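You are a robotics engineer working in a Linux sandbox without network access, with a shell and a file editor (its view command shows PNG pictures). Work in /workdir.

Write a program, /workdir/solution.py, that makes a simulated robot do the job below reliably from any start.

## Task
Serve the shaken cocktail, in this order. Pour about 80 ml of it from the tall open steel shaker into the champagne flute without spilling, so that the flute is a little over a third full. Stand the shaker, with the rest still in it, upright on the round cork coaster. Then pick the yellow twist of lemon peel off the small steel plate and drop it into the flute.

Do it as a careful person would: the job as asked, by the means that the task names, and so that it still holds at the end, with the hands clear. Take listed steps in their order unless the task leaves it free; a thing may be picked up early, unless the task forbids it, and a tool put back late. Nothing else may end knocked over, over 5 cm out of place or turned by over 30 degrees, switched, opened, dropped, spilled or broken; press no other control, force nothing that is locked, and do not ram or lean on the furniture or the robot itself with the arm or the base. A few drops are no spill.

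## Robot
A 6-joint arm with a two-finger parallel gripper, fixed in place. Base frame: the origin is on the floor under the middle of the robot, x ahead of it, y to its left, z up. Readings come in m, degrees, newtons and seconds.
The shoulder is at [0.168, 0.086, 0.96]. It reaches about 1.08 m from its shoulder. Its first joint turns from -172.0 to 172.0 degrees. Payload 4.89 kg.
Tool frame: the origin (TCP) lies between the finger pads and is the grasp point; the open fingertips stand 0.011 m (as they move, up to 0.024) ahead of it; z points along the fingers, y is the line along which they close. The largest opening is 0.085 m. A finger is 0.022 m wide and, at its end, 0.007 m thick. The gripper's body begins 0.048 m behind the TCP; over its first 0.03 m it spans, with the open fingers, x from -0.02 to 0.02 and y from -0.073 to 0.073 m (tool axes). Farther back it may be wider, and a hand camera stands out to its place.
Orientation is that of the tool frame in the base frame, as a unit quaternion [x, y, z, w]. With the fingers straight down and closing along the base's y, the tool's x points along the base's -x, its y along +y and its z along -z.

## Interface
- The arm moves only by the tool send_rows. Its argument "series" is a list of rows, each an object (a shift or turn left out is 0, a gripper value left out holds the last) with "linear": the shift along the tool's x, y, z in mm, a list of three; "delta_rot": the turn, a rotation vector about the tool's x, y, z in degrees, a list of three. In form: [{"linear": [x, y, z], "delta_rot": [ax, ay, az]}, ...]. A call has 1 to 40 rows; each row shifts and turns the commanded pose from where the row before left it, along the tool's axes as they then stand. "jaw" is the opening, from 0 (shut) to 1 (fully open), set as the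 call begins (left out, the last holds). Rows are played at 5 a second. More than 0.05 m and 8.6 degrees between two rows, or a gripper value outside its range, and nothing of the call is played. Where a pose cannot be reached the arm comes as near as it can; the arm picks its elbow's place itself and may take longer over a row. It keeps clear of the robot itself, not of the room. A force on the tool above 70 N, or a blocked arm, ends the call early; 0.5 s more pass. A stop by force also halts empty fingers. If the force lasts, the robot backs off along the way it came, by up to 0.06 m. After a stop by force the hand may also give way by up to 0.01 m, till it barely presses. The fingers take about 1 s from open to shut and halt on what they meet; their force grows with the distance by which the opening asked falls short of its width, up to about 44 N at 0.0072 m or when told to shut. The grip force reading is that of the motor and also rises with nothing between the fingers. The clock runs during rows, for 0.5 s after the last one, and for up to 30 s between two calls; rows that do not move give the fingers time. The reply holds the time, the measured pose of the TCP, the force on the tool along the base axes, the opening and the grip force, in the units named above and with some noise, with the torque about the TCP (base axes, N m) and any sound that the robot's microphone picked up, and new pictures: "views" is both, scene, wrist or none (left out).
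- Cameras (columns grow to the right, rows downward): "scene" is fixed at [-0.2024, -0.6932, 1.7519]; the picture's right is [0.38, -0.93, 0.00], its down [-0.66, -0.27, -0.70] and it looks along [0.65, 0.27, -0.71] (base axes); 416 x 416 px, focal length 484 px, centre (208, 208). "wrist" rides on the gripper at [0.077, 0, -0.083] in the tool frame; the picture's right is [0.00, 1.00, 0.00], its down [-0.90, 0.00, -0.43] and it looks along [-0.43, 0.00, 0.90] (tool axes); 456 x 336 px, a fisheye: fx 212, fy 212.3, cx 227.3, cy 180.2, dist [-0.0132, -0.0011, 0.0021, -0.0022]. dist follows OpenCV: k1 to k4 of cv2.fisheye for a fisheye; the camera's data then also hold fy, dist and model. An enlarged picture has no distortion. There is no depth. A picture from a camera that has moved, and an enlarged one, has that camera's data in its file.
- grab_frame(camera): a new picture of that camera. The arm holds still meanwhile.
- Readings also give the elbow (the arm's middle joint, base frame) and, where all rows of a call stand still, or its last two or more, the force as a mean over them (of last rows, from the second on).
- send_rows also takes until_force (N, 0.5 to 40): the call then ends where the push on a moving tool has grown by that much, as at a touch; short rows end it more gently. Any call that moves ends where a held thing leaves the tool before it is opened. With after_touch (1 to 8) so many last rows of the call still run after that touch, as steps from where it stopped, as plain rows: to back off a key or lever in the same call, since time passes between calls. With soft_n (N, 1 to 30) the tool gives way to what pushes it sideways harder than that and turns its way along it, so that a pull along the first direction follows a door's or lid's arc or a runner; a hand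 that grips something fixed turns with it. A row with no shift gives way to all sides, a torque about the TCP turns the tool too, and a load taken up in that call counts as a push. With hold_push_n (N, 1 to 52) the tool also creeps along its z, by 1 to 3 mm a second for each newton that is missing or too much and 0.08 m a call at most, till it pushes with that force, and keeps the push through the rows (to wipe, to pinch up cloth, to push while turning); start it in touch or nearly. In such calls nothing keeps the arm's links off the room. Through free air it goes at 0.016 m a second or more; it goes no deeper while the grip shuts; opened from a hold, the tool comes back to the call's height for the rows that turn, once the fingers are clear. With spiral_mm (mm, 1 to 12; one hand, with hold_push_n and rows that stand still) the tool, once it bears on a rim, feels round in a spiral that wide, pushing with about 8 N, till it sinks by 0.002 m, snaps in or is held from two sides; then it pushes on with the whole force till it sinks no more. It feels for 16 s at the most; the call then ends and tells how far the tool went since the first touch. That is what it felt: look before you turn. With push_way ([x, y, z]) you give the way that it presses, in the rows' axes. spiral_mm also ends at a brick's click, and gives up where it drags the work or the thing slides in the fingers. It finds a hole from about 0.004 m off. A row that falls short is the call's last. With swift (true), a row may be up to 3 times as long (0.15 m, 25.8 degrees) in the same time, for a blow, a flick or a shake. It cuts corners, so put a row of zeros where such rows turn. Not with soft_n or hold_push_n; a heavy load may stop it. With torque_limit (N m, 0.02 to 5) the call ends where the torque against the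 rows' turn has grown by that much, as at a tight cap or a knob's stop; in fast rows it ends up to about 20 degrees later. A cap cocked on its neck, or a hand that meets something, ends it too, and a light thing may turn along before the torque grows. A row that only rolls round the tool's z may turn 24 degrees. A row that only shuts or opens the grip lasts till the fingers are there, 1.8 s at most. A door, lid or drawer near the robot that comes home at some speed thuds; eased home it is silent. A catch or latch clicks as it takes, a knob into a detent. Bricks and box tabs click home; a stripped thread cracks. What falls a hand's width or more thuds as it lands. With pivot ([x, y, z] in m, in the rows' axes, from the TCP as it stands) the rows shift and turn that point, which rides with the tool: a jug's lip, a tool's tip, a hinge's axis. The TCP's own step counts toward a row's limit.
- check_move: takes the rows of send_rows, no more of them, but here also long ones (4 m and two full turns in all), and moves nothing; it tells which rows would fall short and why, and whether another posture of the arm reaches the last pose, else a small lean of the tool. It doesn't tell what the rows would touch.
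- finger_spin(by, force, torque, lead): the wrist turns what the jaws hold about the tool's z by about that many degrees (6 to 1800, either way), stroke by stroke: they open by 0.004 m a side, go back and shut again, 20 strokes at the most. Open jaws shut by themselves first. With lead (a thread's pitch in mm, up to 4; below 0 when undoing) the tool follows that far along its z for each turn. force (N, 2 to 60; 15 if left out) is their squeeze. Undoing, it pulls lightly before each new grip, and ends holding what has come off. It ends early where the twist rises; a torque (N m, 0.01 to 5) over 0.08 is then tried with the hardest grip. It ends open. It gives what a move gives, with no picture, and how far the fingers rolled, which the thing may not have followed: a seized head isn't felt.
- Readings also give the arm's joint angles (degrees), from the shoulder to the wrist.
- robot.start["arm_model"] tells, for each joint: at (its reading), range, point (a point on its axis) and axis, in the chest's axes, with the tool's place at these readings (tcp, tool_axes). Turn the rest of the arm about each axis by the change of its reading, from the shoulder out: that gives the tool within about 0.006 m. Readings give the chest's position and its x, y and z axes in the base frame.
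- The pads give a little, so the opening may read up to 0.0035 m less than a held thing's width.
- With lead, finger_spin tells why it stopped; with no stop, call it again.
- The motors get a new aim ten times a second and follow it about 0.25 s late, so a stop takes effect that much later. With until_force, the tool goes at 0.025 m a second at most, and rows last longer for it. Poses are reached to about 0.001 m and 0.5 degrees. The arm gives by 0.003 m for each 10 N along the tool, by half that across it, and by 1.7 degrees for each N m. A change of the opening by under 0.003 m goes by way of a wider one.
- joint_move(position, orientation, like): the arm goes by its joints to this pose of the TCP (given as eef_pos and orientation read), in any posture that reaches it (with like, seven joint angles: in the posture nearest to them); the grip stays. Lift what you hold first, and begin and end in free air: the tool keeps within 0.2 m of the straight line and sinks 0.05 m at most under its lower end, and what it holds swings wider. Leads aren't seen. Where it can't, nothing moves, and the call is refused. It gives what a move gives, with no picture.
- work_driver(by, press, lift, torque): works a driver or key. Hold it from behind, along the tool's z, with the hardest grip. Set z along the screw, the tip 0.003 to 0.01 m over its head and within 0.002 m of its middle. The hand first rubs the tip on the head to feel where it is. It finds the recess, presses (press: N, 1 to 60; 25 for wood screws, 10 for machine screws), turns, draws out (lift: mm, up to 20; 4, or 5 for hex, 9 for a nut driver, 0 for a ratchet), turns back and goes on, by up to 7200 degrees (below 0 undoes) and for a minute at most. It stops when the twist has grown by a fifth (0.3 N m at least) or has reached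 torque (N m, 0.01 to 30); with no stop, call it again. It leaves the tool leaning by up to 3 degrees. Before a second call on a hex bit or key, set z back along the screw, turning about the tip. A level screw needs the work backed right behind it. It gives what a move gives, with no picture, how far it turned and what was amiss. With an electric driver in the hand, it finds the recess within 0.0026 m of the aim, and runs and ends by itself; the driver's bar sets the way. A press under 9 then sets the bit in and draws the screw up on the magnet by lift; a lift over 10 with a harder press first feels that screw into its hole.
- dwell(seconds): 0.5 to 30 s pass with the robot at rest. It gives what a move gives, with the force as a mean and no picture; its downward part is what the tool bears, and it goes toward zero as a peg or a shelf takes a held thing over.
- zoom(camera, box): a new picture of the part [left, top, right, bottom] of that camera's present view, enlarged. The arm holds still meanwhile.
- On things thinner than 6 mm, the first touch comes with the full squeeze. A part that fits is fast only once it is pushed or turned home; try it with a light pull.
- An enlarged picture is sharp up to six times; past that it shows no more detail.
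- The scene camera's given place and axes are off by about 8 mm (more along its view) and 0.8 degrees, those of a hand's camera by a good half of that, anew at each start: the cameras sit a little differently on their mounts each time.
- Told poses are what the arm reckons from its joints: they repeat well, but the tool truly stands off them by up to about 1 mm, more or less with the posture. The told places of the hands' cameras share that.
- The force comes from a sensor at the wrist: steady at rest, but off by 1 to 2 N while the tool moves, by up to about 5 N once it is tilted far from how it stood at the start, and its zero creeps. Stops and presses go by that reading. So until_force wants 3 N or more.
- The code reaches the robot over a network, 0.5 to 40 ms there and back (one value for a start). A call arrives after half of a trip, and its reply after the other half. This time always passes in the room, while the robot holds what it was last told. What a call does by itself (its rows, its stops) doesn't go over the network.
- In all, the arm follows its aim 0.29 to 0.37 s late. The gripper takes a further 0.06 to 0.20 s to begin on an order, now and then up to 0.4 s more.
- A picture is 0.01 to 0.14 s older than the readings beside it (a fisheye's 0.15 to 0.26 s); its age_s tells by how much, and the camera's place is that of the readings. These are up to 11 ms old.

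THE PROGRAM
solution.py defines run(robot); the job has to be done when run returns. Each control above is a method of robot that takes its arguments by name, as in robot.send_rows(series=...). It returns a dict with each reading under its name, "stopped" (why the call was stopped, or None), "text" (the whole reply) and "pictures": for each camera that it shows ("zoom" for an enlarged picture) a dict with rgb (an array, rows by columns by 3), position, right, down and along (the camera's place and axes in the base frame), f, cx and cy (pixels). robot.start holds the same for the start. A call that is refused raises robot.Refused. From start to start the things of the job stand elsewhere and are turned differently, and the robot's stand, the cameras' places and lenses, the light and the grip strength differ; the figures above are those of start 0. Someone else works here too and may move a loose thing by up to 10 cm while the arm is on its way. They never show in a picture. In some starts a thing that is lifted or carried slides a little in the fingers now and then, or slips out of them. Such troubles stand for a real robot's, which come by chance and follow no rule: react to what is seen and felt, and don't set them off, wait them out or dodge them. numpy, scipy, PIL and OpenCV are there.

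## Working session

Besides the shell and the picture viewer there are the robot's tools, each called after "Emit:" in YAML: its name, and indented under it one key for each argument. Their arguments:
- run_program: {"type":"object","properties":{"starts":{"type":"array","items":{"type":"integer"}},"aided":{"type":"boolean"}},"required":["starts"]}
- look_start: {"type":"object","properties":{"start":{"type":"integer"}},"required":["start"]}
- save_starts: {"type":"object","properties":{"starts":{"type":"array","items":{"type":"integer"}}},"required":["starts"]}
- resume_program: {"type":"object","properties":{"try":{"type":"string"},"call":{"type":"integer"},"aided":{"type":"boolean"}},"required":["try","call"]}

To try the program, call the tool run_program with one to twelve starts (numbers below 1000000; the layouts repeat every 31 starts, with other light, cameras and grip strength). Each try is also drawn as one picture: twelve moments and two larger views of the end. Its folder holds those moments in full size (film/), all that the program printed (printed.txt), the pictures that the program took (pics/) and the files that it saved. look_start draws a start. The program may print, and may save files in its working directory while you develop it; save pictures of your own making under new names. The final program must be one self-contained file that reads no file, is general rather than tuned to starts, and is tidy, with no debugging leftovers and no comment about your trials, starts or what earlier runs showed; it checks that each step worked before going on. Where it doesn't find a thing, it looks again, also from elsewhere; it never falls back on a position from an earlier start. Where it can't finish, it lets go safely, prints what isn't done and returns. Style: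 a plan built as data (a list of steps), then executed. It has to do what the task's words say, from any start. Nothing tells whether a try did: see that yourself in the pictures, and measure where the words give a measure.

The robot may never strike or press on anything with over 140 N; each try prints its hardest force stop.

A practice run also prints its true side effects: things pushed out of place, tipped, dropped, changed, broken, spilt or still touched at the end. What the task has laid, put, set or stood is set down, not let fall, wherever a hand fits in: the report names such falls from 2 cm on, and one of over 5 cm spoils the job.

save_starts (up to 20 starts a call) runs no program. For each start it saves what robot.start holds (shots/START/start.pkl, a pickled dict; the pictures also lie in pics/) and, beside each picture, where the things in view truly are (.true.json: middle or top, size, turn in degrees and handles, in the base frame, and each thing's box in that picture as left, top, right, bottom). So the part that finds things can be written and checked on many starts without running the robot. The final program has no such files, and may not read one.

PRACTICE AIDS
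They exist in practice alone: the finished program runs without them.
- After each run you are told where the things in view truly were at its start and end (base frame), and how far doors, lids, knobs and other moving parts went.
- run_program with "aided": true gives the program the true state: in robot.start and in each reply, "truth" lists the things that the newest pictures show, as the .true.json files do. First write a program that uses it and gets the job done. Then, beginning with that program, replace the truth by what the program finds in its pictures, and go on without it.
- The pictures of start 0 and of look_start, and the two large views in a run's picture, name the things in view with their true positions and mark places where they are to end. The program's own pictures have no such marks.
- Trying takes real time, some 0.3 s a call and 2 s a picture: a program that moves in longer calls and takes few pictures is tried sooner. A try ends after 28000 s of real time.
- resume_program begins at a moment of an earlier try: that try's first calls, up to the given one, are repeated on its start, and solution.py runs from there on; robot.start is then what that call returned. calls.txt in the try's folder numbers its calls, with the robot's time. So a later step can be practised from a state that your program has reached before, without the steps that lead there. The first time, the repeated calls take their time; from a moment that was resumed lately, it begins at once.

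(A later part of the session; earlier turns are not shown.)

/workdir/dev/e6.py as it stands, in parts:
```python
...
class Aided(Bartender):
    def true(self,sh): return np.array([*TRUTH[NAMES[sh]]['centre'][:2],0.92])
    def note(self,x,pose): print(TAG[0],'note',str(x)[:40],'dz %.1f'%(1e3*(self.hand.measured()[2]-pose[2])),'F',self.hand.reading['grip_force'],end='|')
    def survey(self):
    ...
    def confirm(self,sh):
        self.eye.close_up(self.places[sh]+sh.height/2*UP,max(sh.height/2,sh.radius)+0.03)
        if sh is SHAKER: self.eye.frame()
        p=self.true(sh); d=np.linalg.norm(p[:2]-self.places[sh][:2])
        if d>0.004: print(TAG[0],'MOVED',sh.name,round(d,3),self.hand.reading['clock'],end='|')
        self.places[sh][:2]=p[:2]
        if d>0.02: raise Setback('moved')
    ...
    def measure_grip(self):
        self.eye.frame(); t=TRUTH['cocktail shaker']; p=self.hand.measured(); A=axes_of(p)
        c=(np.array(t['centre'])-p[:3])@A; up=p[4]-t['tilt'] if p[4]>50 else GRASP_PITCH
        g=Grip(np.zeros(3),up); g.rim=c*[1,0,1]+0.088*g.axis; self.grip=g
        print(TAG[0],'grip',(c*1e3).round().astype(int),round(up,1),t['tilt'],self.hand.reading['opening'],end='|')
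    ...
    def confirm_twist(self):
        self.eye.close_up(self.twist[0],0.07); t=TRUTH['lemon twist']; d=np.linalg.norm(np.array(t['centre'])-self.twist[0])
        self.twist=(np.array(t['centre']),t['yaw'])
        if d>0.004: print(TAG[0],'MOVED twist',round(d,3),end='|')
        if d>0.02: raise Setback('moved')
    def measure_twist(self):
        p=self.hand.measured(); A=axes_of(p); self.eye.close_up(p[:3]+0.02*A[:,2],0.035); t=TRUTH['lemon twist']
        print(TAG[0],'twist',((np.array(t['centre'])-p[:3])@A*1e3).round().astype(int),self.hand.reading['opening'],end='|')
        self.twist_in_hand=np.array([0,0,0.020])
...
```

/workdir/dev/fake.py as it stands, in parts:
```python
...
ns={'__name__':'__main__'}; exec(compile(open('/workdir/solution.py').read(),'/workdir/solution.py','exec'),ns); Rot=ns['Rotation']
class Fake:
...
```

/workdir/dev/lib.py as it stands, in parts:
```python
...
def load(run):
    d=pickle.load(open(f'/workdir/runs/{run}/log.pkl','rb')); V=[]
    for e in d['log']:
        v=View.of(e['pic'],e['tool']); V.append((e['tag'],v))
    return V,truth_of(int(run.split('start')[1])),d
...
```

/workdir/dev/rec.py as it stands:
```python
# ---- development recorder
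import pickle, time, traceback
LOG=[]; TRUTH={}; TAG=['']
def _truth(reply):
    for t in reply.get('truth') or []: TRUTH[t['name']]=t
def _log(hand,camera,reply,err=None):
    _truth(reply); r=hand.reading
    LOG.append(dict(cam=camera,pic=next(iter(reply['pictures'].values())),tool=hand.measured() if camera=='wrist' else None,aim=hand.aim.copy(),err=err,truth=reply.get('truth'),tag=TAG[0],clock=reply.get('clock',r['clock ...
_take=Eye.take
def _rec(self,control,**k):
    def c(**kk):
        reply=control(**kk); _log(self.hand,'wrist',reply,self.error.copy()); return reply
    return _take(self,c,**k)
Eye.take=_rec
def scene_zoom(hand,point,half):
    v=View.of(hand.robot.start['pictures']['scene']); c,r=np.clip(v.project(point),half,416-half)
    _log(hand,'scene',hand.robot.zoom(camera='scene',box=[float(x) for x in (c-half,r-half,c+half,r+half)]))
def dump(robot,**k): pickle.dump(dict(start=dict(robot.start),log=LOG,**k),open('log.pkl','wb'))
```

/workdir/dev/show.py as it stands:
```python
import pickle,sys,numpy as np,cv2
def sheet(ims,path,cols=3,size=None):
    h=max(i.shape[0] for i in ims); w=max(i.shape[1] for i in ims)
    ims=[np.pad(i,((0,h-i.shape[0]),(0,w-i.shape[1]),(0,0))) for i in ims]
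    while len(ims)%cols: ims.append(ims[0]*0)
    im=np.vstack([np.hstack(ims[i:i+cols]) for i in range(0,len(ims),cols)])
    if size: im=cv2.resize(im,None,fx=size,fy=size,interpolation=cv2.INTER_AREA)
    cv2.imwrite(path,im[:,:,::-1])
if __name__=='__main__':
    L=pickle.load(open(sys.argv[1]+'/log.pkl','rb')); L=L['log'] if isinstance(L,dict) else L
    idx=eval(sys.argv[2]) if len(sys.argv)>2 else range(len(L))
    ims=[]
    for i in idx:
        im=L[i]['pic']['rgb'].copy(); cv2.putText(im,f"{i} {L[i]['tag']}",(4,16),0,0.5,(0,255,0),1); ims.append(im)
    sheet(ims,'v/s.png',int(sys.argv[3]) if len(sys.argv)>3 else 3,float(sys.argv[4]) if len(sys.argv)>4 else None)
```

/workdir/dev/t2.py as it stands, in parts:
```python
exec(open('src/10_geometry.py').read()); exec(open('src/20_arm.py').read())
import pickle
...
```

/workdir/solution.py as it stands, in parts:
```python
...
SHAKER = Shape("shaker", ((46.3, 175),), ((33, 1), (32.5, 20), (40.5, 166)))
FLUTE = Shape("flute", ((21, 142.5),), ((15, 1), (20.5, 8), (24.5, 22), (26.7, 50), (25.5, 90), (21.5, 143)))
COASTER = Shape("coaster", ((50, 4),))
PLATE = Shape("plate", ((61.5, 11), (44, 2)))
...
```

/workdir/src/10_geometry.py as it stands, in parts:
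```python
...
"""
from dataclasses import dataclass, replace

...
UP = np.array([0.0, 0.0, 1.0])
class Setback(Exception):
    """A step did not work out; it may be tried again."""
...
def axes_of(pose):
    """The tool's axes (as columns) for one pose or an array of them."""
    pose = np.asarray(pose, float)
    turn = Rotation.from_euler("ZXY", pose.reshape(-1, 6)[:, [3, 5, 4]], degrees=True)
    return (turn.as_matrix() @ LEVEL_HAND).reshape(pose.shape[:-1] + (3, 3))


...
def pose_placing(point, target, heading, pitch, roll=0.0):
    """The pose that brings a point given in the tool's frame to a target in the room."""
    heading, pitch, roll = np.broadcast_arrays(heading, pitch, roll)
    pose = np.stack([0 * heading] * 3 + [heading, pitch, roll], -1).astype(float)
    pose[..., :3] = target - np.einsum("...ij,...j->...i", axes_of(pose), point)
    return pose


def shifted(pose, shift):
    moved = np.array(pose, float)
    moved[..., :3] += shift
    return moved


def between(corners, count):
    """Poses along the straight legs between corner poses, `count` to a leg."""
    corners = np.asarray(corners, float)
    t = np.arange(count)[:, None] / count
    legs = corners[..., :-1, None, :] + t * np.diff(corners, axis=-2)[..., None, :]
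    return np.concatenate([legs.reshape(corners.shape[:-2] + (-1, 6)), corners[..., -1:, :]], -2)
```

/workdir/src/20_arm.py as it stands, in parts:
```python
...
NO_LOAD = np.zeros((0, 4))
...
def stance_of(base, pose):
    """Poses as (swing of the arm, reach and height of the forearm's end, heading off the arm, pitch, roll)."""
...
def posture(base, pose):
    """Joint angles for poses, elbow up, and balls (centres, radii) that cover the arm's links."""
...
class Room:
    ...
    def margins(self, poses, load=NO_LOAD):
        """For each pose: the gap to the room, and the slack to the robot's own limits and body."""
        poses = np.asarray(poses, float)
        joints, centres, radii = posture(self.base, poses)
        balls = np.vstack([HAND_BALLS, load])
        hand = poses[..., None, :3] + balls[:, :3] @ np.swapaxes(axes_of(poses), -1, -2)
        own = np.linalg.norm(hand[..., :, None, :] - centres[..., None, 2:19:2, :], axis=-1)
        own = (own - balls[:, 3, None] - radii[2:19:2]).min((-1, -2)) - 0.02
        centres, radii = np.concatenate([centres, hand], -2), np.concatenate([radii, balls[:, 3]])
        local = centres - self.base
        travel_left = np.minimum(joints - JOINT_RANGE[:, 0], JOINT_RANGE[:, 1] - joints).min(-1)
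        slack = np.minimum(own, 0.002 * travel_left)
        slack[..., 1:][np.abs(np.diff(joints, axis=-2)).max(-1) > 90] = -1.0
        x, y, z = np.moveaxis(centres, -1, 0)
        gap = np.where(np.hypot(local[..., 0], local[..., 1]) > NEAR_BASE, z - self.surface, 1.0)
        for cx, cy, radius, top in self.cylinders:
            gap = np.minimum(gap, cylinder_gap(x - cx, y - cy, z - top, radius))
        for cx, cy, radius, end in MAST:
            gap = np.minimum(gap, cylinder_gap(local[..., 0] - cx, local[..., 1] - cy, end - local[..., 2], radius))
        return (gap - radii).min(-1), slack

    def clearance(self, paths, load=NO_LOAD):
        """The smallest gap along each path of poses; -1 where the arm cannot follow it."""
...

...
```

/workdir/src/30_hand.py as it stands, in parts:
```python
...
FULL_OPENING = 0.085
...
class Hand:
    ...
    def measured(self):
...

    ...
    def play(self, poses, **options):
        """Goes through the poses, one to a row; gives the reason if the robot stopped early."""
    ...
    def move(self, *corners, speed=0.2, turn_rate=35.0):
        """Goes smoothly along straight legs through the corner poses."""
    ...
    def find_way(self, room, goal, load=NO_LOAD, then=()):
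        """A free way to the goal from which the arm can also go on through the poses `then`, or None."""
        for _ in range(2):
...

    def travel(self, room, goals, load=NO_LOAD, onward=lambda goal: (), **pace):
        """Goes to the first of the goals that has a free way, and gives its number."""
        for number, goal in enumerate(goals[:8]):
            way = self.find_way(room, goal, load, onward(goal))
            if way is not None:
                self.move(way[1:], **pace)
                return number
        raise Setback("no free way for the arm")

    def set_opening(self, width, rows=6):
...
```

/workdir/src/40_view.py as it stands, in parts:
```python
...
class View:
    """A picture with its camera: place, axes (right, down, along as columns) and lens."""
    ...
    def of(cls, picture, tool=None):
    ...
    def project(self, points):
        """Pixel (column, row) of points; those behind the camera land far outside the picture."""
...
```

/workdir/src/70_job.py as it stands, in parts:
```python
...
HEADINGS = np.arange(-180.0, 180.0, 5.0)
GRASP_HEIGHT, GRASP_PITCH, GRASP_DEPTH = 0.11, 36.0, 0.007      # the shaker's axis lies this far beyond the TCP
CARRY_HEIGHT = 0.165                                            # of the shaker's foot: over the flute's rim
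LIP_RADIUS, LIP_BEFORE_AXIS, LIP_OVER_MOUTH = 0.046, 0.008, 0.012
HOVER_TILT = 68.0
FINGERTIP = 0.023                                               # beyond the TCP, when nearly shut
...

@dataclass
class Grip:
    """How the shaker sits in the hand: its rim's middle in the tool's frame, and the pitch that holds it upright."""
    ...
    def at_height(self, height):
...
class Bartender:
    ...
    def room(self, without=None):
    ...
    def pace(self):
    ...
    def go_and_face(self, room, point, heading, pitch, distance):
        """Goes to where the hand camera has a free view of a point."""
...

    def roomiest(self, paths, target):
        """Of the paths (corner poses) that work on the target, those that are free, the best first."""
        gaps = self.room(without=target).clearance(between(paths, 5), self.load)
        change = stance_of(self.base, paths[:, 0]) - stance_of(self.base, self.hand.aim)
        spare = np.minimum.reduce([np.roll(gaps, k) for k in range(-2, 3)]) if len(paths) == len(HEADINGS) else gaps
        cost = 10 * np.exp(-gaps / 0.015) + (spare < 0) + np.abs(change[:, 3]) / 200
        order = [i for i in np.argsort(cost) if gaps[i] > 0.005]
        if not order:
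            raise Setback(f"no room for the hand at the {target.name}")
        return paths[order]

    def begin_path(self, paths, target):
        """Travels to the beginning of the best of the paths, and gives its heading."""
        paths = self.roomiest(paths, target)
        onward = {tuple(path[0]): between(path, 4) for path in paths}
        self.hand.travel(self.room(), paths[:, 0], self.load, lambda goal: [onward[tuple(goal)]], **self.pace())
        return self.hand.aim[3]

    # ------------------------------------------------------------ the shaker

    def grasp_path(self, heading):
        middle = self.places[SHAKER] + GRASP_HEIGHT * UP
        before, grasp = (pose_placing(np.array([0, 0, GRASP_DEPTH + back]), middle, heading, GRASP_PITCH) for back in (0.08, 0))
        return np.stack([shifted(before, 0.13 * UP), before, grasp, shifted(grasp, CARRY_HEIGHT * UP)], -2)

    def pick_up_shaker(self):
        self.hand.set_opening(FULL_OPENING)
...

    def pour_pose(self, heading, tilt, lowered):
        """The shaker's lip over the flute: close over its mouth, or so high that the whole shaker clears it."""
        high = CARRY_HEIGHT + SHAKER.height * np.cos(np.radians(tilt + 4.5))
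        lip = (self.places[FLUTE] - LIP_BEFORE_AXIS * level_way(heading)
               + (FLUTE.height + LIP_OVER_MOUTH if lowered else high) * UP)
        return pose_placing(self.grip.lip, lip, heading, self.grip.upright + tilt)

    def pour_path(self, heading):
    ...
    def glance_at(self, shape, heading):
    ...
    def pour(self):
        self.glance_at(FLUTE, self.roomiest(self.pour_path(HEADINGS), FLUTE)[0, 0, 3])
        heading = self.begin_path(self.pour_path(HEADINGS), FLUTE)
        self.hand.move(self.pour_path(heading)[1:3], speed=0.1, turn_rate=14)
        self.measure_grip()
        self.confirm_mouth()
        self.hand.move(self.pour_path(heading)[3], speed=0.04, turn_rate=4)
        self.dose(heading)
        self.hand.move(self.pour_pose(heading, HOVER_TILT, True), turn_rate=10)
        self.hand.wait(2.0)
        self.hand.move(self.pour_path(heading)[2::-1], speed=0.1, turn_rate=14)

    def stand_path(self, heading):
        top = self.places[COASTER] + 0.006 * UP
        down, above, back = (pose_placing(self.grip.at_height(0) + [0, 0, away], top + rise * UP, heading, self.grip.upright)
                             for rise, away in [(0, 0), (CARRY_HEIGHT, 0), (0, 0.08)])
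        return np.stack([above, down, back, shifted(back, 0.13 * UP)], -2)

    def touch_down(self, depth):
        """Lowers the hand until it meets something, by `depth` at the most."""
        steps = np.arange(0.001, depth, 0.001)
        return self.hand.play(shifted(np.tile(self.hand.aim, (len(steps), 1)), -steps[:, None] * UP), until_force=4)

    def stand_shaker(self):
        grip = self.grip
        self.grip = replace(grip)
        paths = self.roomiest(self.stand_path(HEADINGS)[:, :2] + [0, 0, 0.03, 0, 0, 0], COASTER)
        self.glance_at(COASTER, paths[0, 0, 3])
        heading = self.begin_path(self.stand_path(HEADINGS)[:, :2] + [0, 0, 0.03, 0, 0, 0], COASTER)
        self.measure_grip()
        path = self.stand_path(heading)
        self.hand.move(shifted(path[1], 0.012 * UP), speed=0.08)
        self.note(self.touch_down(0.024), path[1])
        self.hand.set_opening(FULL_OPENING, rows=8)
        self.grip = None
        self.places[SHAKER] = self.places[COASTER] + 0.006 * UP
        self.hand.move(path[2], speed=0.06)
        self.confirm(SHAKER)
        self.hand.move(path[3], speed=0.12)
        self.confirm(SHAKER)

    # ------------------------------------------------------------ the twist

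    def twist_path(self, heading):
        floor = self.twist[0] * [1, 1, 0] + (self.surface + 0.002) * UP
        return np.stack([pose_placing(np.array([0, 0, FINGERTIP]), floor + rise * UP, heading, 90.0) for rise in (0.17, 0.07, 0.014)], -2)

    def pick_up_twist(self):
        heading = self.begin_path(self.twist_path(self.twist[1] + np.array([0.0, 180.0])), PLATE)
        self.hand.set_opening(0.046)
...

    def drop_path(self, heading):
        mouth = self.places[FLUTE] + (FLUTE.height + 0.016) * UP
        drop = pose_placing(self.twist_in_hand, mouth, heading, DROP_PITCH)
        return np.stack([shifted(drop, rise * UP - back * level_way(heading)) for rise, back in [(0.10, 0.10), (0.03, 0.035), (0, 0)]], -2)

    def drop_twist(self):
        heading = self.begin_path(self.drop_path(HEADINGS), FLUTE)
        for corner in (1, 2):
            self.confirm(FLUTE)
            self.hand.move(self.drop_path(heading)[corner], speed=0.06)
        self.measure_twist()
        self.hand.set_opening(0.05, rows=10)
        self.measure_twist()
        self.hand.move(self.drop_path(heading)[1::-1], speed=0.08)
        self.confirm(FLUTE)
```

```bash
cd /workdir && python3 - <<'E'
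s=open('src/20_arm.py').read()
s=s.replace(".min((-1, -2)) - 0.02",".min((-1, -2)) - 0.003")
open('src/20_arm.py','w').write(s)
s=open('src/70_job.py').read()
a=s.index('    def roomiest('); b=s.index('    # ------------------------------------------------------------ the shaker')
s=s[:a]+'''    def choices(self, path, options, target):
        """The options (heading, ...) for which a path to the target is free, the roomiest and handiest first."""
        paths = path(*options.T)
        gaps = self.room(without=target).clearance(between(paths, 5), self.load)
        turn = (stance_of(self.base, paths[:, 0]) - stance_of(self.base, self.hand.aim))[:, 3]
        cost = 10 * np.exp(-gaps / 0.015) + np.abs(turn) / 200 + 0.4 * (np.arange(len(options)) // np.unique(options[:, 0]).size)
        order = [i for i in np.argsort(cost) if gaps[i] > 0.005]
        if not order:
            raise Setback(f"no room for the hand at the {target.name}")
        return options[order]

    def begin(self, path, options, target):
        """Travels to the beginning of the path with the best of the options, and gives that option."""
        for option in self.choices(path, options, target)[:24:2]:
            corners = path(*option)
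            way = self.hand.find_way(self.room(), corners[0], self.load, then=[between(corners, 4)])
            if way is not None:
                self.hand.move(way[1:], **self.pace())
                return option
        raise Setback(f"no free way to the {target.name}")

'''+s[b:]
a=s.index('    def grasp_path('); b=s.index('    def pour_pose(')
s=s[:a]+'''    def grasp_path(self, heading, rise):
        middle = self.places[SHAKER] + GRASP_HEIGHT * UP
        before, grasp = (pose_placing(np.array([0, 0, GRASP_DEPTH + back]), middle, heading, GRASP_PITCH) for back in (0.075, 0))
        return np.stack([raised(before, rise - 0.04), before, grasp, raised(grasp, rise)], -2)

    def pick_up_shaker(self):
        self.hand.set_opening(FULL_OPENING)
        option = self.begin(self.grasp_path, options(HEADINGS, RISES), SHAKER)
        for corner, speed in [(1, 0.12), (2, 0.06)]:
            self.confirm(SHAKER)
            self.hand.move(self.grasp_path(*option)[corner], speed=speed)
        if not 0.068 < self.hand.set_opening(0, rows=8) < 0.081:
            raise Setback("the fingers missed the shaker")
        lifted = self.grasp_path(*option)[3]
        del self.places[SHAKER]
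        self.hand.move(lifted, speed=0.08)
        self.measure_grip()

'''+s[b:]
s=s.replace('''        self.glance_at(FLUTE, self.roomiest(self.pour_path(HEADINGS), FLUTE)[0, 0, 3])
        heading = self.begin_path(self.pour_path(HEADINGS), FLUTE)
''','''        self.glance_at(FLUTE, self.choices(self.pour_path, options(HEADINGS), FLUTE)[0, 0])
        heading, = self.begin(self.pour_path, options(HEADINGS), FLUTE)
''')
a=s.index('    def stand_path('); b=s.index('    def touch_down(')
s=s[:a]+'''    def stand_path(self, heading, rise):
        down = pose_placing(self.grip.at_height(0), self.places[COASTER] + COASTER_TOP * UP, heading, self.grip.upright)
        back = shifted(down, -0.075 * axes_of(down)[..., 2])
        return np.stack([raised(down, rise), raised(down, 0.03), back, raised(back, rise - 0.04)], -2)

'''+s[b:]
s=s.replace("self.hand.play(shifted(np.tile(self.hand.aim, (len(steps), 1)), -steps[:, None] * UP), until_force=4)","self.hand.play(raised(np.tile(self.hand.aim, (len(steps), 1)), -steps), until_force=4)")
a=s.index('    def stand_shaker('); b=s.index('    # ------------------------------------------------------------ the twist')
s=s[:a]+'''    def stand_shaker(self):
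        self.glance_at(COASTER, self.choices(self.stand_path, options(HEADINGS, RISES), COASTER)[0, 0])
        option = self.begin(self.stand_path, options(HEADINGS, RISES), COASTER)
        self.measure_grip()
        path = self.stand_path(*option)
        self.hand.move(raised(path[1], -0.018), speed=0.08)
        self.note(self.touch_down(0.024), raised(path[1], -0.03))
        self.hand.set_opening(FULL_OPENING, rows=8)
        self.grip = None
        self.places[SHAKER] = self.places[COASTER] + COASTER_TOP * UP
        self.hand.move(path[2], speed=0.06)
        self.confirm(SHAKER)
        self.hand.move(path[3], speed=0.12)
        self.confirm(SHAKER)

'''+s[b:]
a=s.index('    def twist_path('); b=s.index('    def drop_path(')
s=s[:a]+'''    def twist_path(self, turn, pitch):
        middle, heading = self.twist
        touch = pose_placing(np.array([0, 0, FINGERTIP - 0.004]), middle, heading + turn, pitch)
        return np.stack([raised(touch, 0.07), raised(touch, 0.012)], -2)

    def pick_up_twist(self):
        self.go_and_face(self.room(), self.twist[0], self.twist[1], 70, 0.28)
        self.confirm_twist()
        self.hand.set_opening(0.046)
        option = self.begin(self.twist_path, options([0, 180], [90, 80, 100, 70, 110]), PLATE)
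        self.confirm_twist()
        above, near = self.twist_path(*option)
        self.hand.move(near, speed=0.08)
        self.note(self.touch_down(0.026), raised(near, -0.012))
        self.hand.move(raised(self.hand.measured(), 0.004))
        self.note(self.hand.set_opening(0.021, rows=8), raised(near, -0.012))
        self.hand.move(above, speed=0.08)
        self.measure_twist()

'''+s[b:]
s=s.replace("heading = self.begin_path(self.drop_path(HEADINGS), FLUTE)","heading, = self.begin(self.drop_path, options(HEADINGS), FLUTE)")
s=s.replace('''LIP_RADIUS, LIP''','''RISES = (CARRY_HEIGHT, 0.11, 0.06)
COASTER_TOP = 0.006
LIP_RADIUS, LIP''')
s=s.replace('''@dataclass
class Grip''','''def options(*ranges):
    """All combinations of the values, as rows; those with early values of the later ranges come first."""
    return np.array([row[::-1] for row in itertools.product(*ranges[::-1])], float)


@dataclass
class Grip''')
open('src/70_job.py','w').write(s)
s=open('src/10_geometry.py').read()
s=s.replace('from dataclasses','import itertools\nfrom dataclasses')
s=s.replace('''def between(''','''def raised(pose, height):
    return shifted(pose, np.multiply.outer(height, UP))


def between(''')
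open('src/10_geometry.py','w').write(s)
s=open('src/30_hand.py').read()
s=s.replace('''    def travel(self, room, goals, load=NO_LOAD, onward=lambda goal: (), **pace):
        """Goes to the first of the goals that has a free way, and gives its number."""
        for number, goal in enumerate(goals[:8]):
            way = self.find_way(room, goal, load, onward(goal))
            if way is not None:
                self.move(way[1:], **pace)
                return number
''','''    def travel(self, room, goals, load=NO_LOAD, **pace):
        """Goes to the first of the goals that has a free way."""
        for goal in goals[:12]:
            way = self.find_way(room, goal, load)
            if way is not None:
                return self.move(way[1:], **pace)
''')
open('src/30_hand.py','w').write(s)
s=open('dev/e6.py').read()
s=s.replace("    def note(","""    def begin(self,path,opts,target):
        o=super().begin(path,opts,target); g=self.room(without=target).clearance(between(path(*o),5),self.load)
        print('BEGIN',o.round(2).tolist(),round(g*1e3),end='|'); return o
    def note(""")
open('dev/e6.py','w').write(s)
E
cat src/[1-7]*.py dev/rec.py dev/e6.py > solution.py; (python3 dev/fake.py "range(0,16)" >/tmp/a.txt &  python3 dev/fake.py "range(16,31)" >/tmp/b.txt; wait); cat /tmp/a.txt /tmp/b.txt | grep -o "start [0-9]*\|SETBACK[^|]*\|BEGIN[^|]*\|T [0-9]*$\|Error.*" | sed 's/BEGIN//; s/\.0//g' | tr '\n' ' ' | sed 's/start/\n/g'
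```

```text
 0  [-180, 0.16] 57  [-145] 97  [-140, 0.16] 16  [0, 90] 15  [15] 73 T 144 
 1  [55, 06] 29  [60] 62  [30, 0.16] 16  [0, 90] 15  [35] 40 T 128 
 2  [-170, 0.16] 40  [165] 56  [-170, 0.16] 16  [0, 90] 15  [30] 32 T 141 
 3  [170, 0.16] 66  [-160] 87  [-135, 0.16] 16  [0, 90] 15  [-135] 28 T 150 
 4  [45, 0.16] 46  [20] 68  [40, 0.16] 16  [0, 90] 15  [-130] 45 T 143 
 5  [175, 0.16] 72  [-175] 90  [-150, 0.16] 16  [0, 90] 15  [-35] 64 T 146 
 6  [130, 0.11] 39  [-170] 76  [-175, 0.16] 16  [0, 90] 15  [20] 47 T 141 
 7  [70, 0.16] 54  [100] 58  [115, 0.16] 16  [0, 90] 15  [-155] 57 T 135 
 8  [160, 0.16] 80  [170] 66  [-155, 0.16] 16  [0, 90] 15  [40] 63 T 146 
 9  [155, 0.16] 83  [165] 78  [-145, 0.16] 16  [0, 90] 15  [-45] 72 T 145 
 10  [-160, 0.16] 30  [-170] 68  [-140, 0.16] 16  [0, 90] 15  [15] 26 T 147 
 11  [-125, 0.16] 66  [-150] 96  [-125, 0.16] 16  [0, 90] 15  [45] 96 T 147 
 12  [170, 0.16] 50  [130] 52  [-175, 0.16] 16  [0, 90] 15  [-130] 46 T 152 
 13  [165, 0.16] 57  [-165] 73  [-105, 0.16] 16  [0, 90] 15  [5] 26 T 146 
 14  [-155, 0.16] 66  [-160] 64  [-140, 0.16] 16  [0, 90] 15  [-135] 42 T 153 
 15  [-175, 0.16] 43  [-180] 52  [-150, 0.16] 16  [0, 90] 15  [-130] 64 T 149 
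 16  [60, 0.16] 62  [55] 95  [10, 0.16] 16  [0, 90] 15  [40] 64 T 136 
 17  [50, 0.11] 44  [55] 72  [70, 0.16] 16  [0, 90] 15  [35] 55 T 133 
 18  [-155, 0.16] 53  [-165] 73  [-145, 0.16] 16  [0, 90] 15  [10] 27 T 146 
 19  [-155, 0.16] 43  [-140] 65  [-105, 0.16] 16  [0, 90] 15  [-120] 59 T 149 
 20  [160, 0.16] 53  [-150] 95  [-100, 0.16] 16  [0, 90] 15  [10] 45 T 144 
 21  [40, 06] 30  [35] 72  [50, 0.16] 16  [0, 90] 15  [20] 29 T 129 
 22  [-165, 0.16] 42  [-150] 98  [-145, 0.16] 16  [0, 90] 15  [20] 57 T 146 
 23  [135, 0.11] 38  [-180] 61  [-150, 0.16] 16  [0, 90] 15  [30] 52 T 142 
 24  [150, 0.16] 47  [145] 73  [-165, 0.16] 16  [0, 90] 15  [50] 69 T 146 
 25  [155, 0.16] 60  [-165] 73  [-115, 0.16] 16  [0, 90] 15  [-115] 20 T 151 
 26  [155, 0.16] 83  [170] 76  [-150, 0.16] 16  [0, 90] 15  [45] 76 T 145 
 27  [120, 0.11] 37  [125] 52  [-165, 0.16] 16  [0, 90] 15  [-130] 25 T 148 
 28  [-180, 0.16] 56  [-170] 81  [-150, 0.16] 16  [0, 90] 15  [-55] 66 T 147 
 29  [170, 0.16] 55  [-145] 71  [-125, 0.16] 16  [0, 90] 15  [10] 57 T 145 
 30  [160, 0.16] 71  [-150] 88  [-140, 0.16] 16  [0, 90] 15  [10] 58 T 143 
```

```bash
cd /workdir && python3 - <<'E'
s=open('src/70_job.py').read()
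s=s.replace("gaps = self.room(without=target).clearance(between(paths, 5), self.load)","gaps = replace(self.room(without=target), surface=self.surface - 0.06).clearance(between(paths, 5), self.load)")
open('src/70_job.py','w').write(s)
E
cat src/[1-7]*.py dev/rec.py dev/e6.py > solution.py; python3 dev/fake.py "[1]" | cut -c1-900
```

```text
start 1 BEGIN [55.0, 0.06] 29|pick_up_shaker grip [-18   0  20] 36.0 0.0 0.075|BEGIN [60.0] 62|pour grip [-18   0  20] 36.0 68.0 0.075|BEGIN [55.0, 0.16] 16|stand_shaker grip [-18   0  20] 36.0 0.0 0.075|stand_shaker note touch dz 0.0 F 0.0|BEGIN [0.0, 90.0] 15|pick_up_twist note touch dz 0.0 F 0.0|pick_up_twist note 0.025 dz 4.0 F 0.0|pick_up_twist twist [ 0  0 23] 0.025|BEGIN [35.0] 40|drop_twist twist [ 0  0 23] 0.025|drop_twist twist [ 0  0 23] 0.05|T 129
```

Emit:
run_program:
  starts: [32,37,38,48]
  aided: true

```text
start 32: the program ran to its end; ended at 26 s after 33 calls; force stops 0; side effects: none; picture: runs/015_start32/film.png
truly, at the start (base frame, m): cocktail shaker middle [0.151, -0.561, 1.008], turned -169.0 degrees; champagne flute middle [0.295, -0.56, 0.991], turned -4.0 degrees; coaster middle [0.553, -0.408, 0.923], turned 81.0 degrees; lemon twist middle [0.568, -0.609, 0.927], turned 0.0 degrees; Ivystill gin bottle middle [0.174, -0.378, 1.036], turned 6.0 degrees; jigger middle [0.381, -0.445, 0.958], turned 0.0 degrees
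truly, at the end (base frame, m): cocktail shaker middle [0.151, -0.561, 1.008], turned -169.0 degrees; champagne flute middle [0.295, -0.56, 0.991], turned -4.0 degrees; coaster middle [0.553, -0.408, 0.923], turned 81.0 degrees; lemon twist middle [0.568, -0.609, 0.927], turned 0.0 degrees; Ivystill gin bottle middle [0.174, -0.378, 1.036], turned 6.0 degrees; sugar syrup bottle middle [-0.109, -0.572, 0.985], turned -75.0 degrees; shaker cap middle [-0.06, -0.378, 0.988], turned 0.0 degrees; strainer lid middle [-0.06, -0.378, 0.958], turned 0.0 degrees; gallery tray middle [-0.162, -0.548, 0.963], turned 0.0 degrees; ice cube middle [-0.192, -0.508, 0.99], turned -2.0 degrees; lemon juice bottle middle [-0.202, -0.608, 0.985], turned -5.0 degrees; jigger middle [0.381, -0.445, 0.958], turned 0.0 degrees; ice cube middle [-0.196, -0.49, 0.966], turned 0.0 degrees; ice cup middle [-0.212, -0.5, 0.964], turned 0.0 degrees; gin stopper middle [-0.195, -0.735, 0.932], turned 0.0 degrees; ice cube middle [-0.234, -0.505, 0.989], turned 3.0 degrees
SETBACK pick_up_shaker stopped in row 11: the arm was blocked (upper arm on something outside); the commanded pose is now the measured one 24.2|

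start 37: the program ran to its end; ended at 190 s after 137 calls; force stops 0; side effects: none; picture: runs/015_start37/film.png
truly, at the start (base frame, m): cocktail shaker middle [0.073, -0.545, 1.008], turned 4.0 degrees; champagne flute middle [0.318, -0.652, 0.991], turned -31.0 degrees; coaster middle [0.409, -0.412, 0.923], turned 172.0 degrees; lemon twist middle [0.468, -0.659, 0.927], turned 0.0 degrees; Ivystill gin bottle middle [0.074, -0.428, 1.036], turned 6.0 degrees
truly, at the end (base frame, m): cocktail shaker middle [0.403, -0.414, 1.014], turned 65.0 degrees; champagne flute middle [0.318, -0.652, 0.991], turned -31.0 degrees; coaster middle [0.409, -0.412, 0.923], turned 172.0 degrees; jigger middle [0.281, -0.495, 0.958], turned 0.0 degrees; Ivystill gin bottle middle [0.074, -0.428, 1.036], turned 6.0 degrees; garnish plate middle [0.47, -0.66, 0.926], turned 0.0 degrees
BEGIN [130.0, 0.11] 39|pick_up_shaker grip [-17   0  22] 36.0 0 0.0751|BEGIN [-170.0] 76|pour grip [-17   0  21] 36.1 68 0.0751|BEGIN [-175.0, 0.16] 16|stand_shaker grip [-12   0  26] 36.0 4 0.0744|stand_shaker note stopped in row 13: the force on the tool dz 2.6 F 27.1|stand_shaker MOVED shaker 0.006 129.6|BEGIN [0.0, 90.0] 15|pick_up_twist note stopped in row 18: the force on the tool dz -1.0 F 0.1|pick_up_twist note 0.0248 dz 3.0 F 10.7|pick_up_twist twist [-1  0 21] 0.0248|BEGIN [20.0] 47|drop_twist twist [-1 -1 21] 0.0248|drop_twist twist [-123   -1   93] 0.05|

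start 38: the program ran to its end; ended at 190 s after 137 calls; force stops 0; side effects: none; picture: runs/015_start38/film.png
truly, at the start (base frame, m): cocktail shaker middle [0.557, -0.334, 1.008], turned 10.0 degrees; champagne flute middle [0.44, -0.267, 0.991], turned 5.0 degrees; coaster middle [0.612, -0.049, 0.923], turned 122.0 degrees; lemon twist middle [0.761, -0.1, 0.927], turned 45.0 degrees; Ivystill gin bottle middle [0.319, -0.215, 1.036], turned 51.0 degrees; jigger middle [0.513, -0.116, 0.958], turned 45.0 degrees; shaker cap middle [0.154, -0.38, 0.988], turned 45.0 degrees
truly, at the end (base frame, m): cocktail shaker middle [0.612, -0.049, 1.014], turned 50.0 degrees; champagne flute middle [0.44, -0.267, 0.991], turned 5.0 degrees; coaster middle [0.612, -0.049, 0.923], turned 122.0 degrees; jigger middle [0.513, -0.116, 0.958], turned 45.0 degrees; Ivystill gin bottle middle [0.319, -0.215, 1.036], turned 51.0 degrees; garnish plate middle [0.764, -0.099, 0.926], turned 45.0 degrees
truly, parts that move: grenadine pump slides from 0 (shut) to 13 (open) mm: -0 at the start, -0 to -0 on the way, -0 at the end
BEGIN [70.0, 0.16] 54|pick_up_shaker grip [-18   0  22] 36.0 0 0.0748|BEGIN [100.0] 58|pour grip [-18  -1  22] 35.8 68 0.0748|BEGIN [110.0, 0.16] 16|stand_shaker grip [-17  -1  21] 36.0 0 0.0748|stand_shaker note stopped in row 14: the force on the tool dz 1.4 F 40.4|BEGIN [0.0, 90.0] 15|pick_up_twist note stopped in row 18: the force on the tool dz -1.9 F 0.1|pick_up_twist note 0.0244 dz 1.8 F 11.7|pick_up_twist twist [ 0  0 21] 0.0244|BEGIN [-155.0] 57|drop_twist twist [ 1 -1 22] 0.0244|drop_twist twist [-124    0   92] 0.05|

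start 48: the program ran to its end; ended at 189 s after 138 calls; force stops 0; side effects: none; picture: runs/015_start48/film.png
truly, at the start (base frame, m): cocktail shaker middle [0.226, -0.552, 1.008], turned 105.0 degrees; champagne flute middle [0.362, -0.561, 0.991], turned -59.0 degrees; coaster middle [0.441, -0.427, 0.923], turned 20.0 degrees; lemon twist middle [0.518, -0.609, 0.927], turned 0.0 degrees; sugar syrup bottle middle [-0.159, -0.572, 0.985], turned -75.0 degrees; shaker cap middle [-0.11, -0.378, 0.988], turned 0.0 degrees; Ivystill gin bottle middle [0.124, -0.378, 1.036], turned 6.0 degrees; ice cube middle [-0.242, -0.508, 0.99], turned -2.0 degrees; strainer lid middle [-0.11, -0.378, 0.958], turned 0.0 degrees; lemon juice bottle middle [-0.252, -0.608, 0.985], turned -5.0 degrees; ice cube middle [-0.246, -0.49, 0.966], turned 0.0 degrees; gallery tray middle [-0.212, -0.548, 0.963], turned 0.0 degrees; ice cube middle [-0.284, -0.505, 0.989], turned 3.0 degrees; ice cube middle [-0.263, -0.521, 0.965], turned -1.0 degrees; ice cup middle [-0.262, -0.5, 0.964], turned 0.0 degrees; foil cork cage middle [-0.409, -0.474, 1.205], turned 0.0 degrees
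truly, at the end (base frame, m): cocktail shaker middle [0.435, -0.428, 1.014], turned -108.0 degrees; champagne flute middle [0.362, -0.561, 0.991], turned -59.0 degrees; coaster middle [0.441, -0.427, 0.923], turned 20.0 degrees; jigger middle [0.331, -0.445, 0.958], turned 0.0 degrees; Ivystill gin bottle middle [0.124, -0.378, 1.036], turned 6.0 degrees; garnish plate middle [0.52, -0.61, 0.926], turned 0.0 degrees
BEGIN [50.0, 0.11] 44|pick_up_shaker grip [-18   0  21] 36.0 0 0.0751|BEGIN [55.0] 72|pour grip [-15  -1  24] 38.9 65 0.0751|BEGIN [-170.0, 0.16] 16|stand_shaker grip [-12   0  28] 36.0 0 0.0745|stand_shaker note stopped in row 12: the force on the tool dz 3.1 F 20.0|stand_shaker MOVED shaker 0.006 128.5|BEGIN [0.0, 90.0] 15|pick_up_twist note stopped in row 15: the force on the tool dz -1.5 F 0.1|pick_up_twist note 0.0248 dz 2.6 F 6.7|pick_up_twist twist [-1  0 21] 0.0248|BEGIN [35.0] 55|drop_twist twist [-1 -1 21] 0.0248|drop_twist twist [-122   -3   93] 0.0503|
```

```bash
cd /workdir && cat > dev/t5.py <<'E'
exec(open('/workdir/dev/lib.py').read())
for run in sys.argv[1:]:
    d=pickle.load(open(f'runs/{run}/log.pkl','rb')); print(run)
    for i,e in enumerate(d['log']):
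        if e['cam']!='wrist' or not 0.06<e['opening']<0.08: continue
        t=[t for t in e['truth'] or [] if t['name']=='cocktail shaker']
        if not t: continue
        t=t[0]; p=e['tool']; c=(np.array(t['centre'])-p[:3])@axes_of(p)
        print(i,e['tag'],e['clock'],(c*1e3).round().astype(int),'pitch %.1f'%p[4],'tilt',t['tilt'],e['opening'],e['grip_force'])
E
python3 dev/t5.py 015_start37 015_start48 015_start38; python3 - <<'E'
exec(open('/workdir/dev/lib.py').read())
d=pickle.load(open('runs/015_start32/log.pkl','rb')); e=d['log'][-1]; print(e['tool'],posture(np.array([.06,0,.96]),e['tool'])[0])
v=View.of(d['log'][-2]['pic']); im=v.rgb.copy(); j,c,r=posture(np.array([.06,0,.96]),e['tool'])
print(c[:9].round(3))
import cv2
a=cv2.imread('runs/015_start32/film.png')[:,:,::-1]; print(a.shape)
E
ls runs/015_start32/film
```

```text
015_start37
22 pick_up_shaker 37.6 [-17   0  22] pitch 36.1 tilt 0 0.0751 29.6
23 pour 45.8 [-17   0  21] pitch 65.9 tilt 30 0.0751 29.5
24 pour 55.2 [-17   0  21] pitch 104.1 tilt 68 0.0751 29.0
25 pour 55.2 [-17   0  21] pitch 104.1 tilt 68 0.0751 29.0
26 pour76 64.9 [-17   0  21] pitch 112.0 tilt 76 0.0751 29.2
28 pour78 70.5 [-16   0  21] pitch 114.1 tilt 78 0.0751 28.9
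30 pour80 76.2 [-16  -1  21] pitch 116.1 tilt 80 0.0751 29.4
32 pour81.3 81.4 [-17   0  21] pitch 117.3 tilt 81 0.0751 29.7
34 pour82.3 86.5 [-16   0  21] pitch 118.4 tilt 82 0.0751 29.2
36 pour82.3 91.2 [-16   0  21] pitch 118.4 tilt 82 0.0751 29.2
38 pour82.3 91.2 [-16   0  21] pitch 118.4 tilt 82 0.0751 29.2
39 stand_shaker 110.0 [-13   0  25] pitch 66.1 tilt 25 0.0747 27.9
40 stand_shaker 116.4 [-12   0  26] pitch 35.8 tilt 4 0.0744 27.3
015_start48
22 pick_up_shaker 36.7 [-18   0  21] pitch 36.1 tilt 0 0.0751 22.1
23 pour 41.3 [-15   0  24] pitch 66.1 tilt 27 0.0751 22.1
24 pour 50.6 [-15  -1  24] pitch 103.9 tilt 65 0.0751 21.3
25 pour 50.6 [-15  -1  24] pitch 103.9 tilt 65 0.0751 21.3
26 pour76 60.5 [-15  -1  25] pitch 114.9 tilt 76 0.0751 22.6
28 pour78 66.2 [-15  -1  24] pitch 116.7 tilt 78 0.0751 21.9
30 pour80 71.8 [-15  -1  24] pitch 118.6 tilt 79 0.0751 22.4
32 pour81.3 77.1 [-15  -1  25] pitch 120.0 tilt 81 0.0751 21.8
34 pour82.3 82.1 [-16  -1  25] pitch 120.9 tilt 82 0.0751 21.8
36 pour82.3 86.8 [-16  -1  25] pitch 120.9 tilt 82 0.0751 21.9
38 pour82.3 86.8 [-16  -1  25] pitch 120.9 tilt 82 0.0751 21.9
39 stand_shaker 109.2 [-13   0  26] pitch 69.0 tilt 28 0.0748 21.4
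40 stand_shaker 115.4 [-12   0  28] pitch 39.2 tilt 0 0.0745 20.8
015_start38
22 pick_up_shaker 39.5 [-18   0  22] pitch 36.0 tilt 0 0.0748 40.6
23 pour 44.5 [-18  -1  22] pitch 65.8 tilt 30 0.0748 40.9
24 pour 53.8 [-18  -1  22] pitch 103.8 tilt 68 0.0748 40.7
25 pour 53.8 [-18  -1  22] pitch 103.8 tilt 68 0.0748 40.7
26 pour76 63.7 [-18   0  21] pitch 111.5 tilt 76 0.0748 40.3
28 pour78 69.5 [-18   0  21] pitch 113.7 tilt 78 0.0748 40.2
30 pour80 75.3 [-19   0  22] pitch 115.7 tilt 80 0.0748 40.6
32 pour81.3 80.7 [-18   0  22] pitch 117.0 tilt 81 0.0748 39.7
34 pour82.3 85.9 [-18   0  22] pitch 117.9 tilt 82 0.0748 40.6
36 pour82.3 90.7 [-18   0  22] pitch 117.9 tilt 82 0.0748 40.4
38 pour82.3 90.7 [-18   0  22] pitch 117.9 tilt 82 0.0748 40.4
39 stand_shaker 106.1 [-17   0  22] pitch 65.7 tilt 30 0.0748 40.5
40 stand_shaker 113.6 [-17  -1  21] pitch 35.7 tilt 0 0.0748 39.8
[ 0.111  -0.6058  1.1177 55.1223 36.0248 -0.1522] [-104.6098   47.8033   28.3858   23.9917   73.6425   12.1359]
[[ 0.162 -0.157  1.074]
 [ 0.152 -0.193  1.108]
 [ 0.143 -0.23   1.143]
 [ 0.133 -0.266  1.177]
 [ 0.124 -0.303  1.211]
 [ 0.114 -0.339  1.245]
 [ 0.121 -0.341  1.245]
 [ 0.058 -0.325  1.245]
 [-0.005 -0.308  1.245]]
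(1000, 1280, 3)
00_0s.png
01_0s.png
02_5s.png
03_5s.png
04_10s.png
05_10s.png
06_17s.png
07_17s.png
08_24s.png
09_24s.png
10_26s.png
11_26s.png
```

View /workdir/runs/015_start32/film.png

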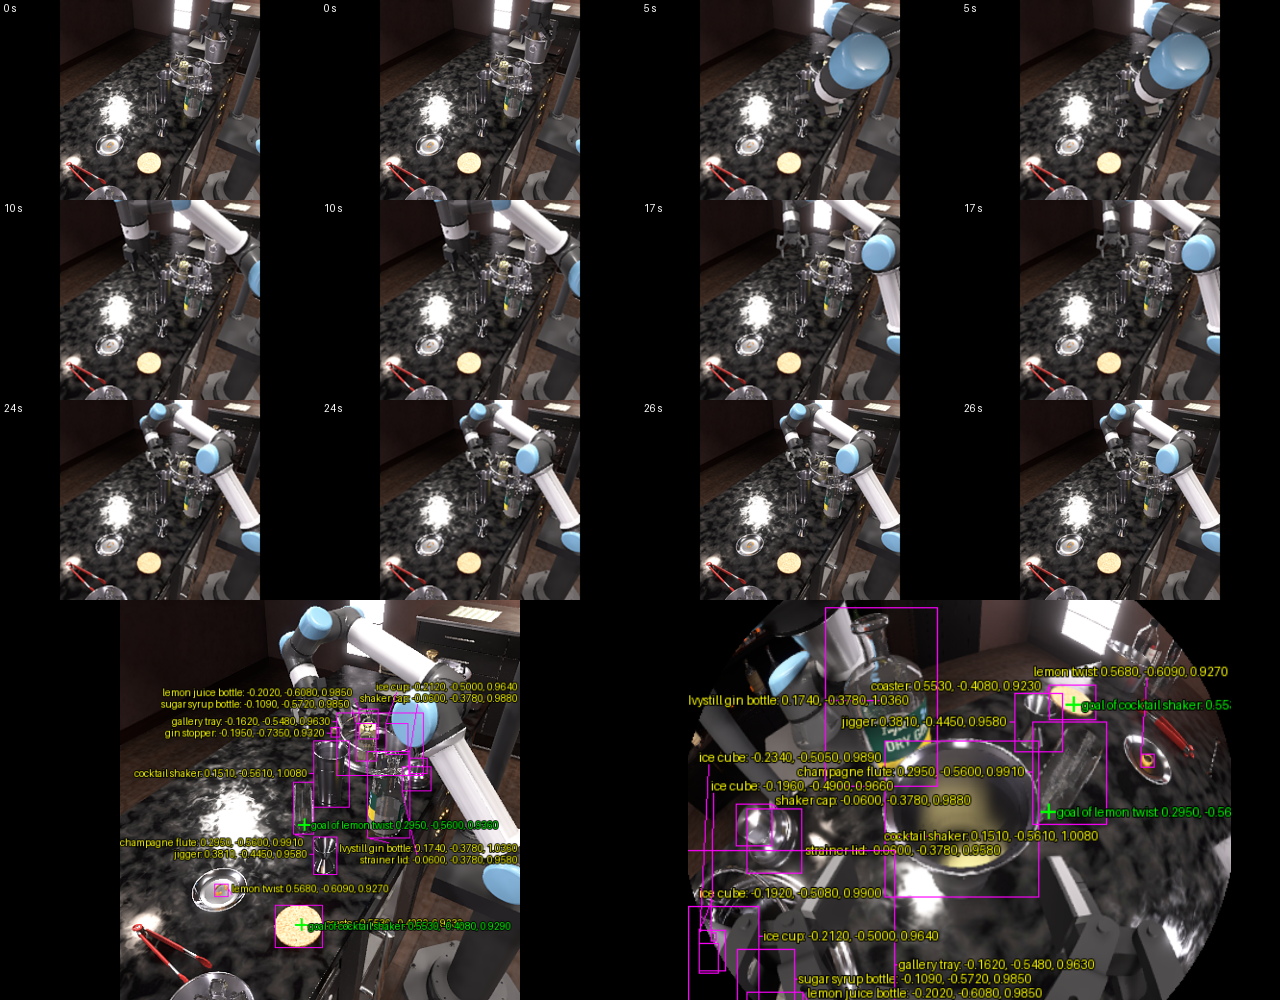

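```bash
cd /workdir && tail -8 runs/015_start32/calls.txt; python3 - <<'E'
import sys
sys.argv=['x','[]']; exec(open('/workdir/dev/fake.py').read())
import shutil
f=Fake(1); f.start.update({k:v for k,v in pickle.load(open('/workdir/runs/015_start32/log.pkl','rb'))['start'].items() if k!='truth'})
f.p=np.array(f.start['eef_pos']); f.R=Rot.from_quat(f.start['orientation']).as_matrix()
P=[]; play=ns['Hand'].play
def rec(self,poses,**k): P.append(np.array(poses)); return play(self,poses,**k)
ns['Hand'].play=rec
b=ns['Aided'](f); b.survey(); n=len(P); b.pick_up_shaker(); print()
np.set_printoptions(precision=3,suppress=True,linewidth=150)
p=P[n+1]; j,c,r=ns['posture'](b.base,p); g,_=b.room().margins(p)
for k in range(len(p)): print(k+1,p[k,:3],j[k].round(),c[k,5],round(g[k]*1e3))
E
```

```text
26 18.3 s zoom
27 18.4 s zoom
28 20.2 s send_rows
29 20.6 s check_move
30 24.2 s send_rows
31 24.2 s zoom
32 25.6 s dwell
33 25.6 s grab_frame
BEGIN [55.0, 0.06] 29|survey2 grip [-18   0  20] 36.0 0.0 0.075|
1 [ 0.233 -0.585  1.235] [-97.  30.  38.  39.  63.  39.] [ 0.171 -0.23   1.327] 41
2 [ 0.22  -0.59   1.228] [-98.  33.  35.  35.  64.  35.] [ 0.164 -0.249  1.316] 42
3 [ 0.2   -0.597  1.218] [-99.  38.  29.  29.  65.  29.] [ 0.153 -0.279  1.296] 47
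4 [ 0.171 -0.594  1.206] [-101.   42.   24.   22.   68.   22.] [ 0.139 -0.306  1.275] 52
5 [ 0.141 -0.579  1.197] [-103.   43.   24.   18.   71.   16.] [ 0.127 -0.316  1.269] 49
6 [ 0.123 -0.578  1.178] [-104.   45.   25.   17.   73.   13.] [ 0.12  -0.324  1.262] 49
7 [ 0.119 -0.593  1.146] [-104.   46.   27.   21.   73.   13.] [ 0.118 -0.331  1.255] 46
8 [ 0.116 -0.604  1.122] [-104.   47.   28.   24.   73.   13.] [ 0.116 -0.338  1.247] 38
9 [ 0.114 -0.612  1.106] [-104.   49.   29.   25.   73.   13.] [ 0.115 -0.343  1.241] 32
10 [ 0.113 -0.615  1.098] [-104.   49.   29.   26.   73.   13.] [ 0.114 -0.346  1.238] 29
11 [ 0.113 -0.615  1.098] [-104.   49.   29.   26.   73.   13.] [ 0.114 -0.346  1.238] 29
```

```bash
cd /workdir && python3 - <<'E'
exec(open('/workdir/dev/lib.py').read())
d=pickle.load(open('runs/015_start32/log.pkl','rb')); e=d['log'][-1]
j,c,r=posture(np.array([.06,0,.96]),e['tool']); ims=[]
for v in [View.of(d['log'][-2]['pic']),View.of(e['pic'])]:
    im=cv2.resize(v.rgb,None,fx=2,fy=2,interpolation=cv2.INTER_CUBIC); im=(255*(im/255.)**0.7).astype(np.uint8)
    for cc,rr in zip(c[:19],r):
        u=v.project(cc)*2
        if abs(u).max()<3000: cv2.circle(im,(int(u[0]),int(u[1])),int(2*v.focal[0]*rr/np.linalg.norm(cc-v.position)),(0,255,0),1)
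    ims.append(im)
sheet(ims,'v/s.png',2,0.85)
E
```

```text
(no output)
```

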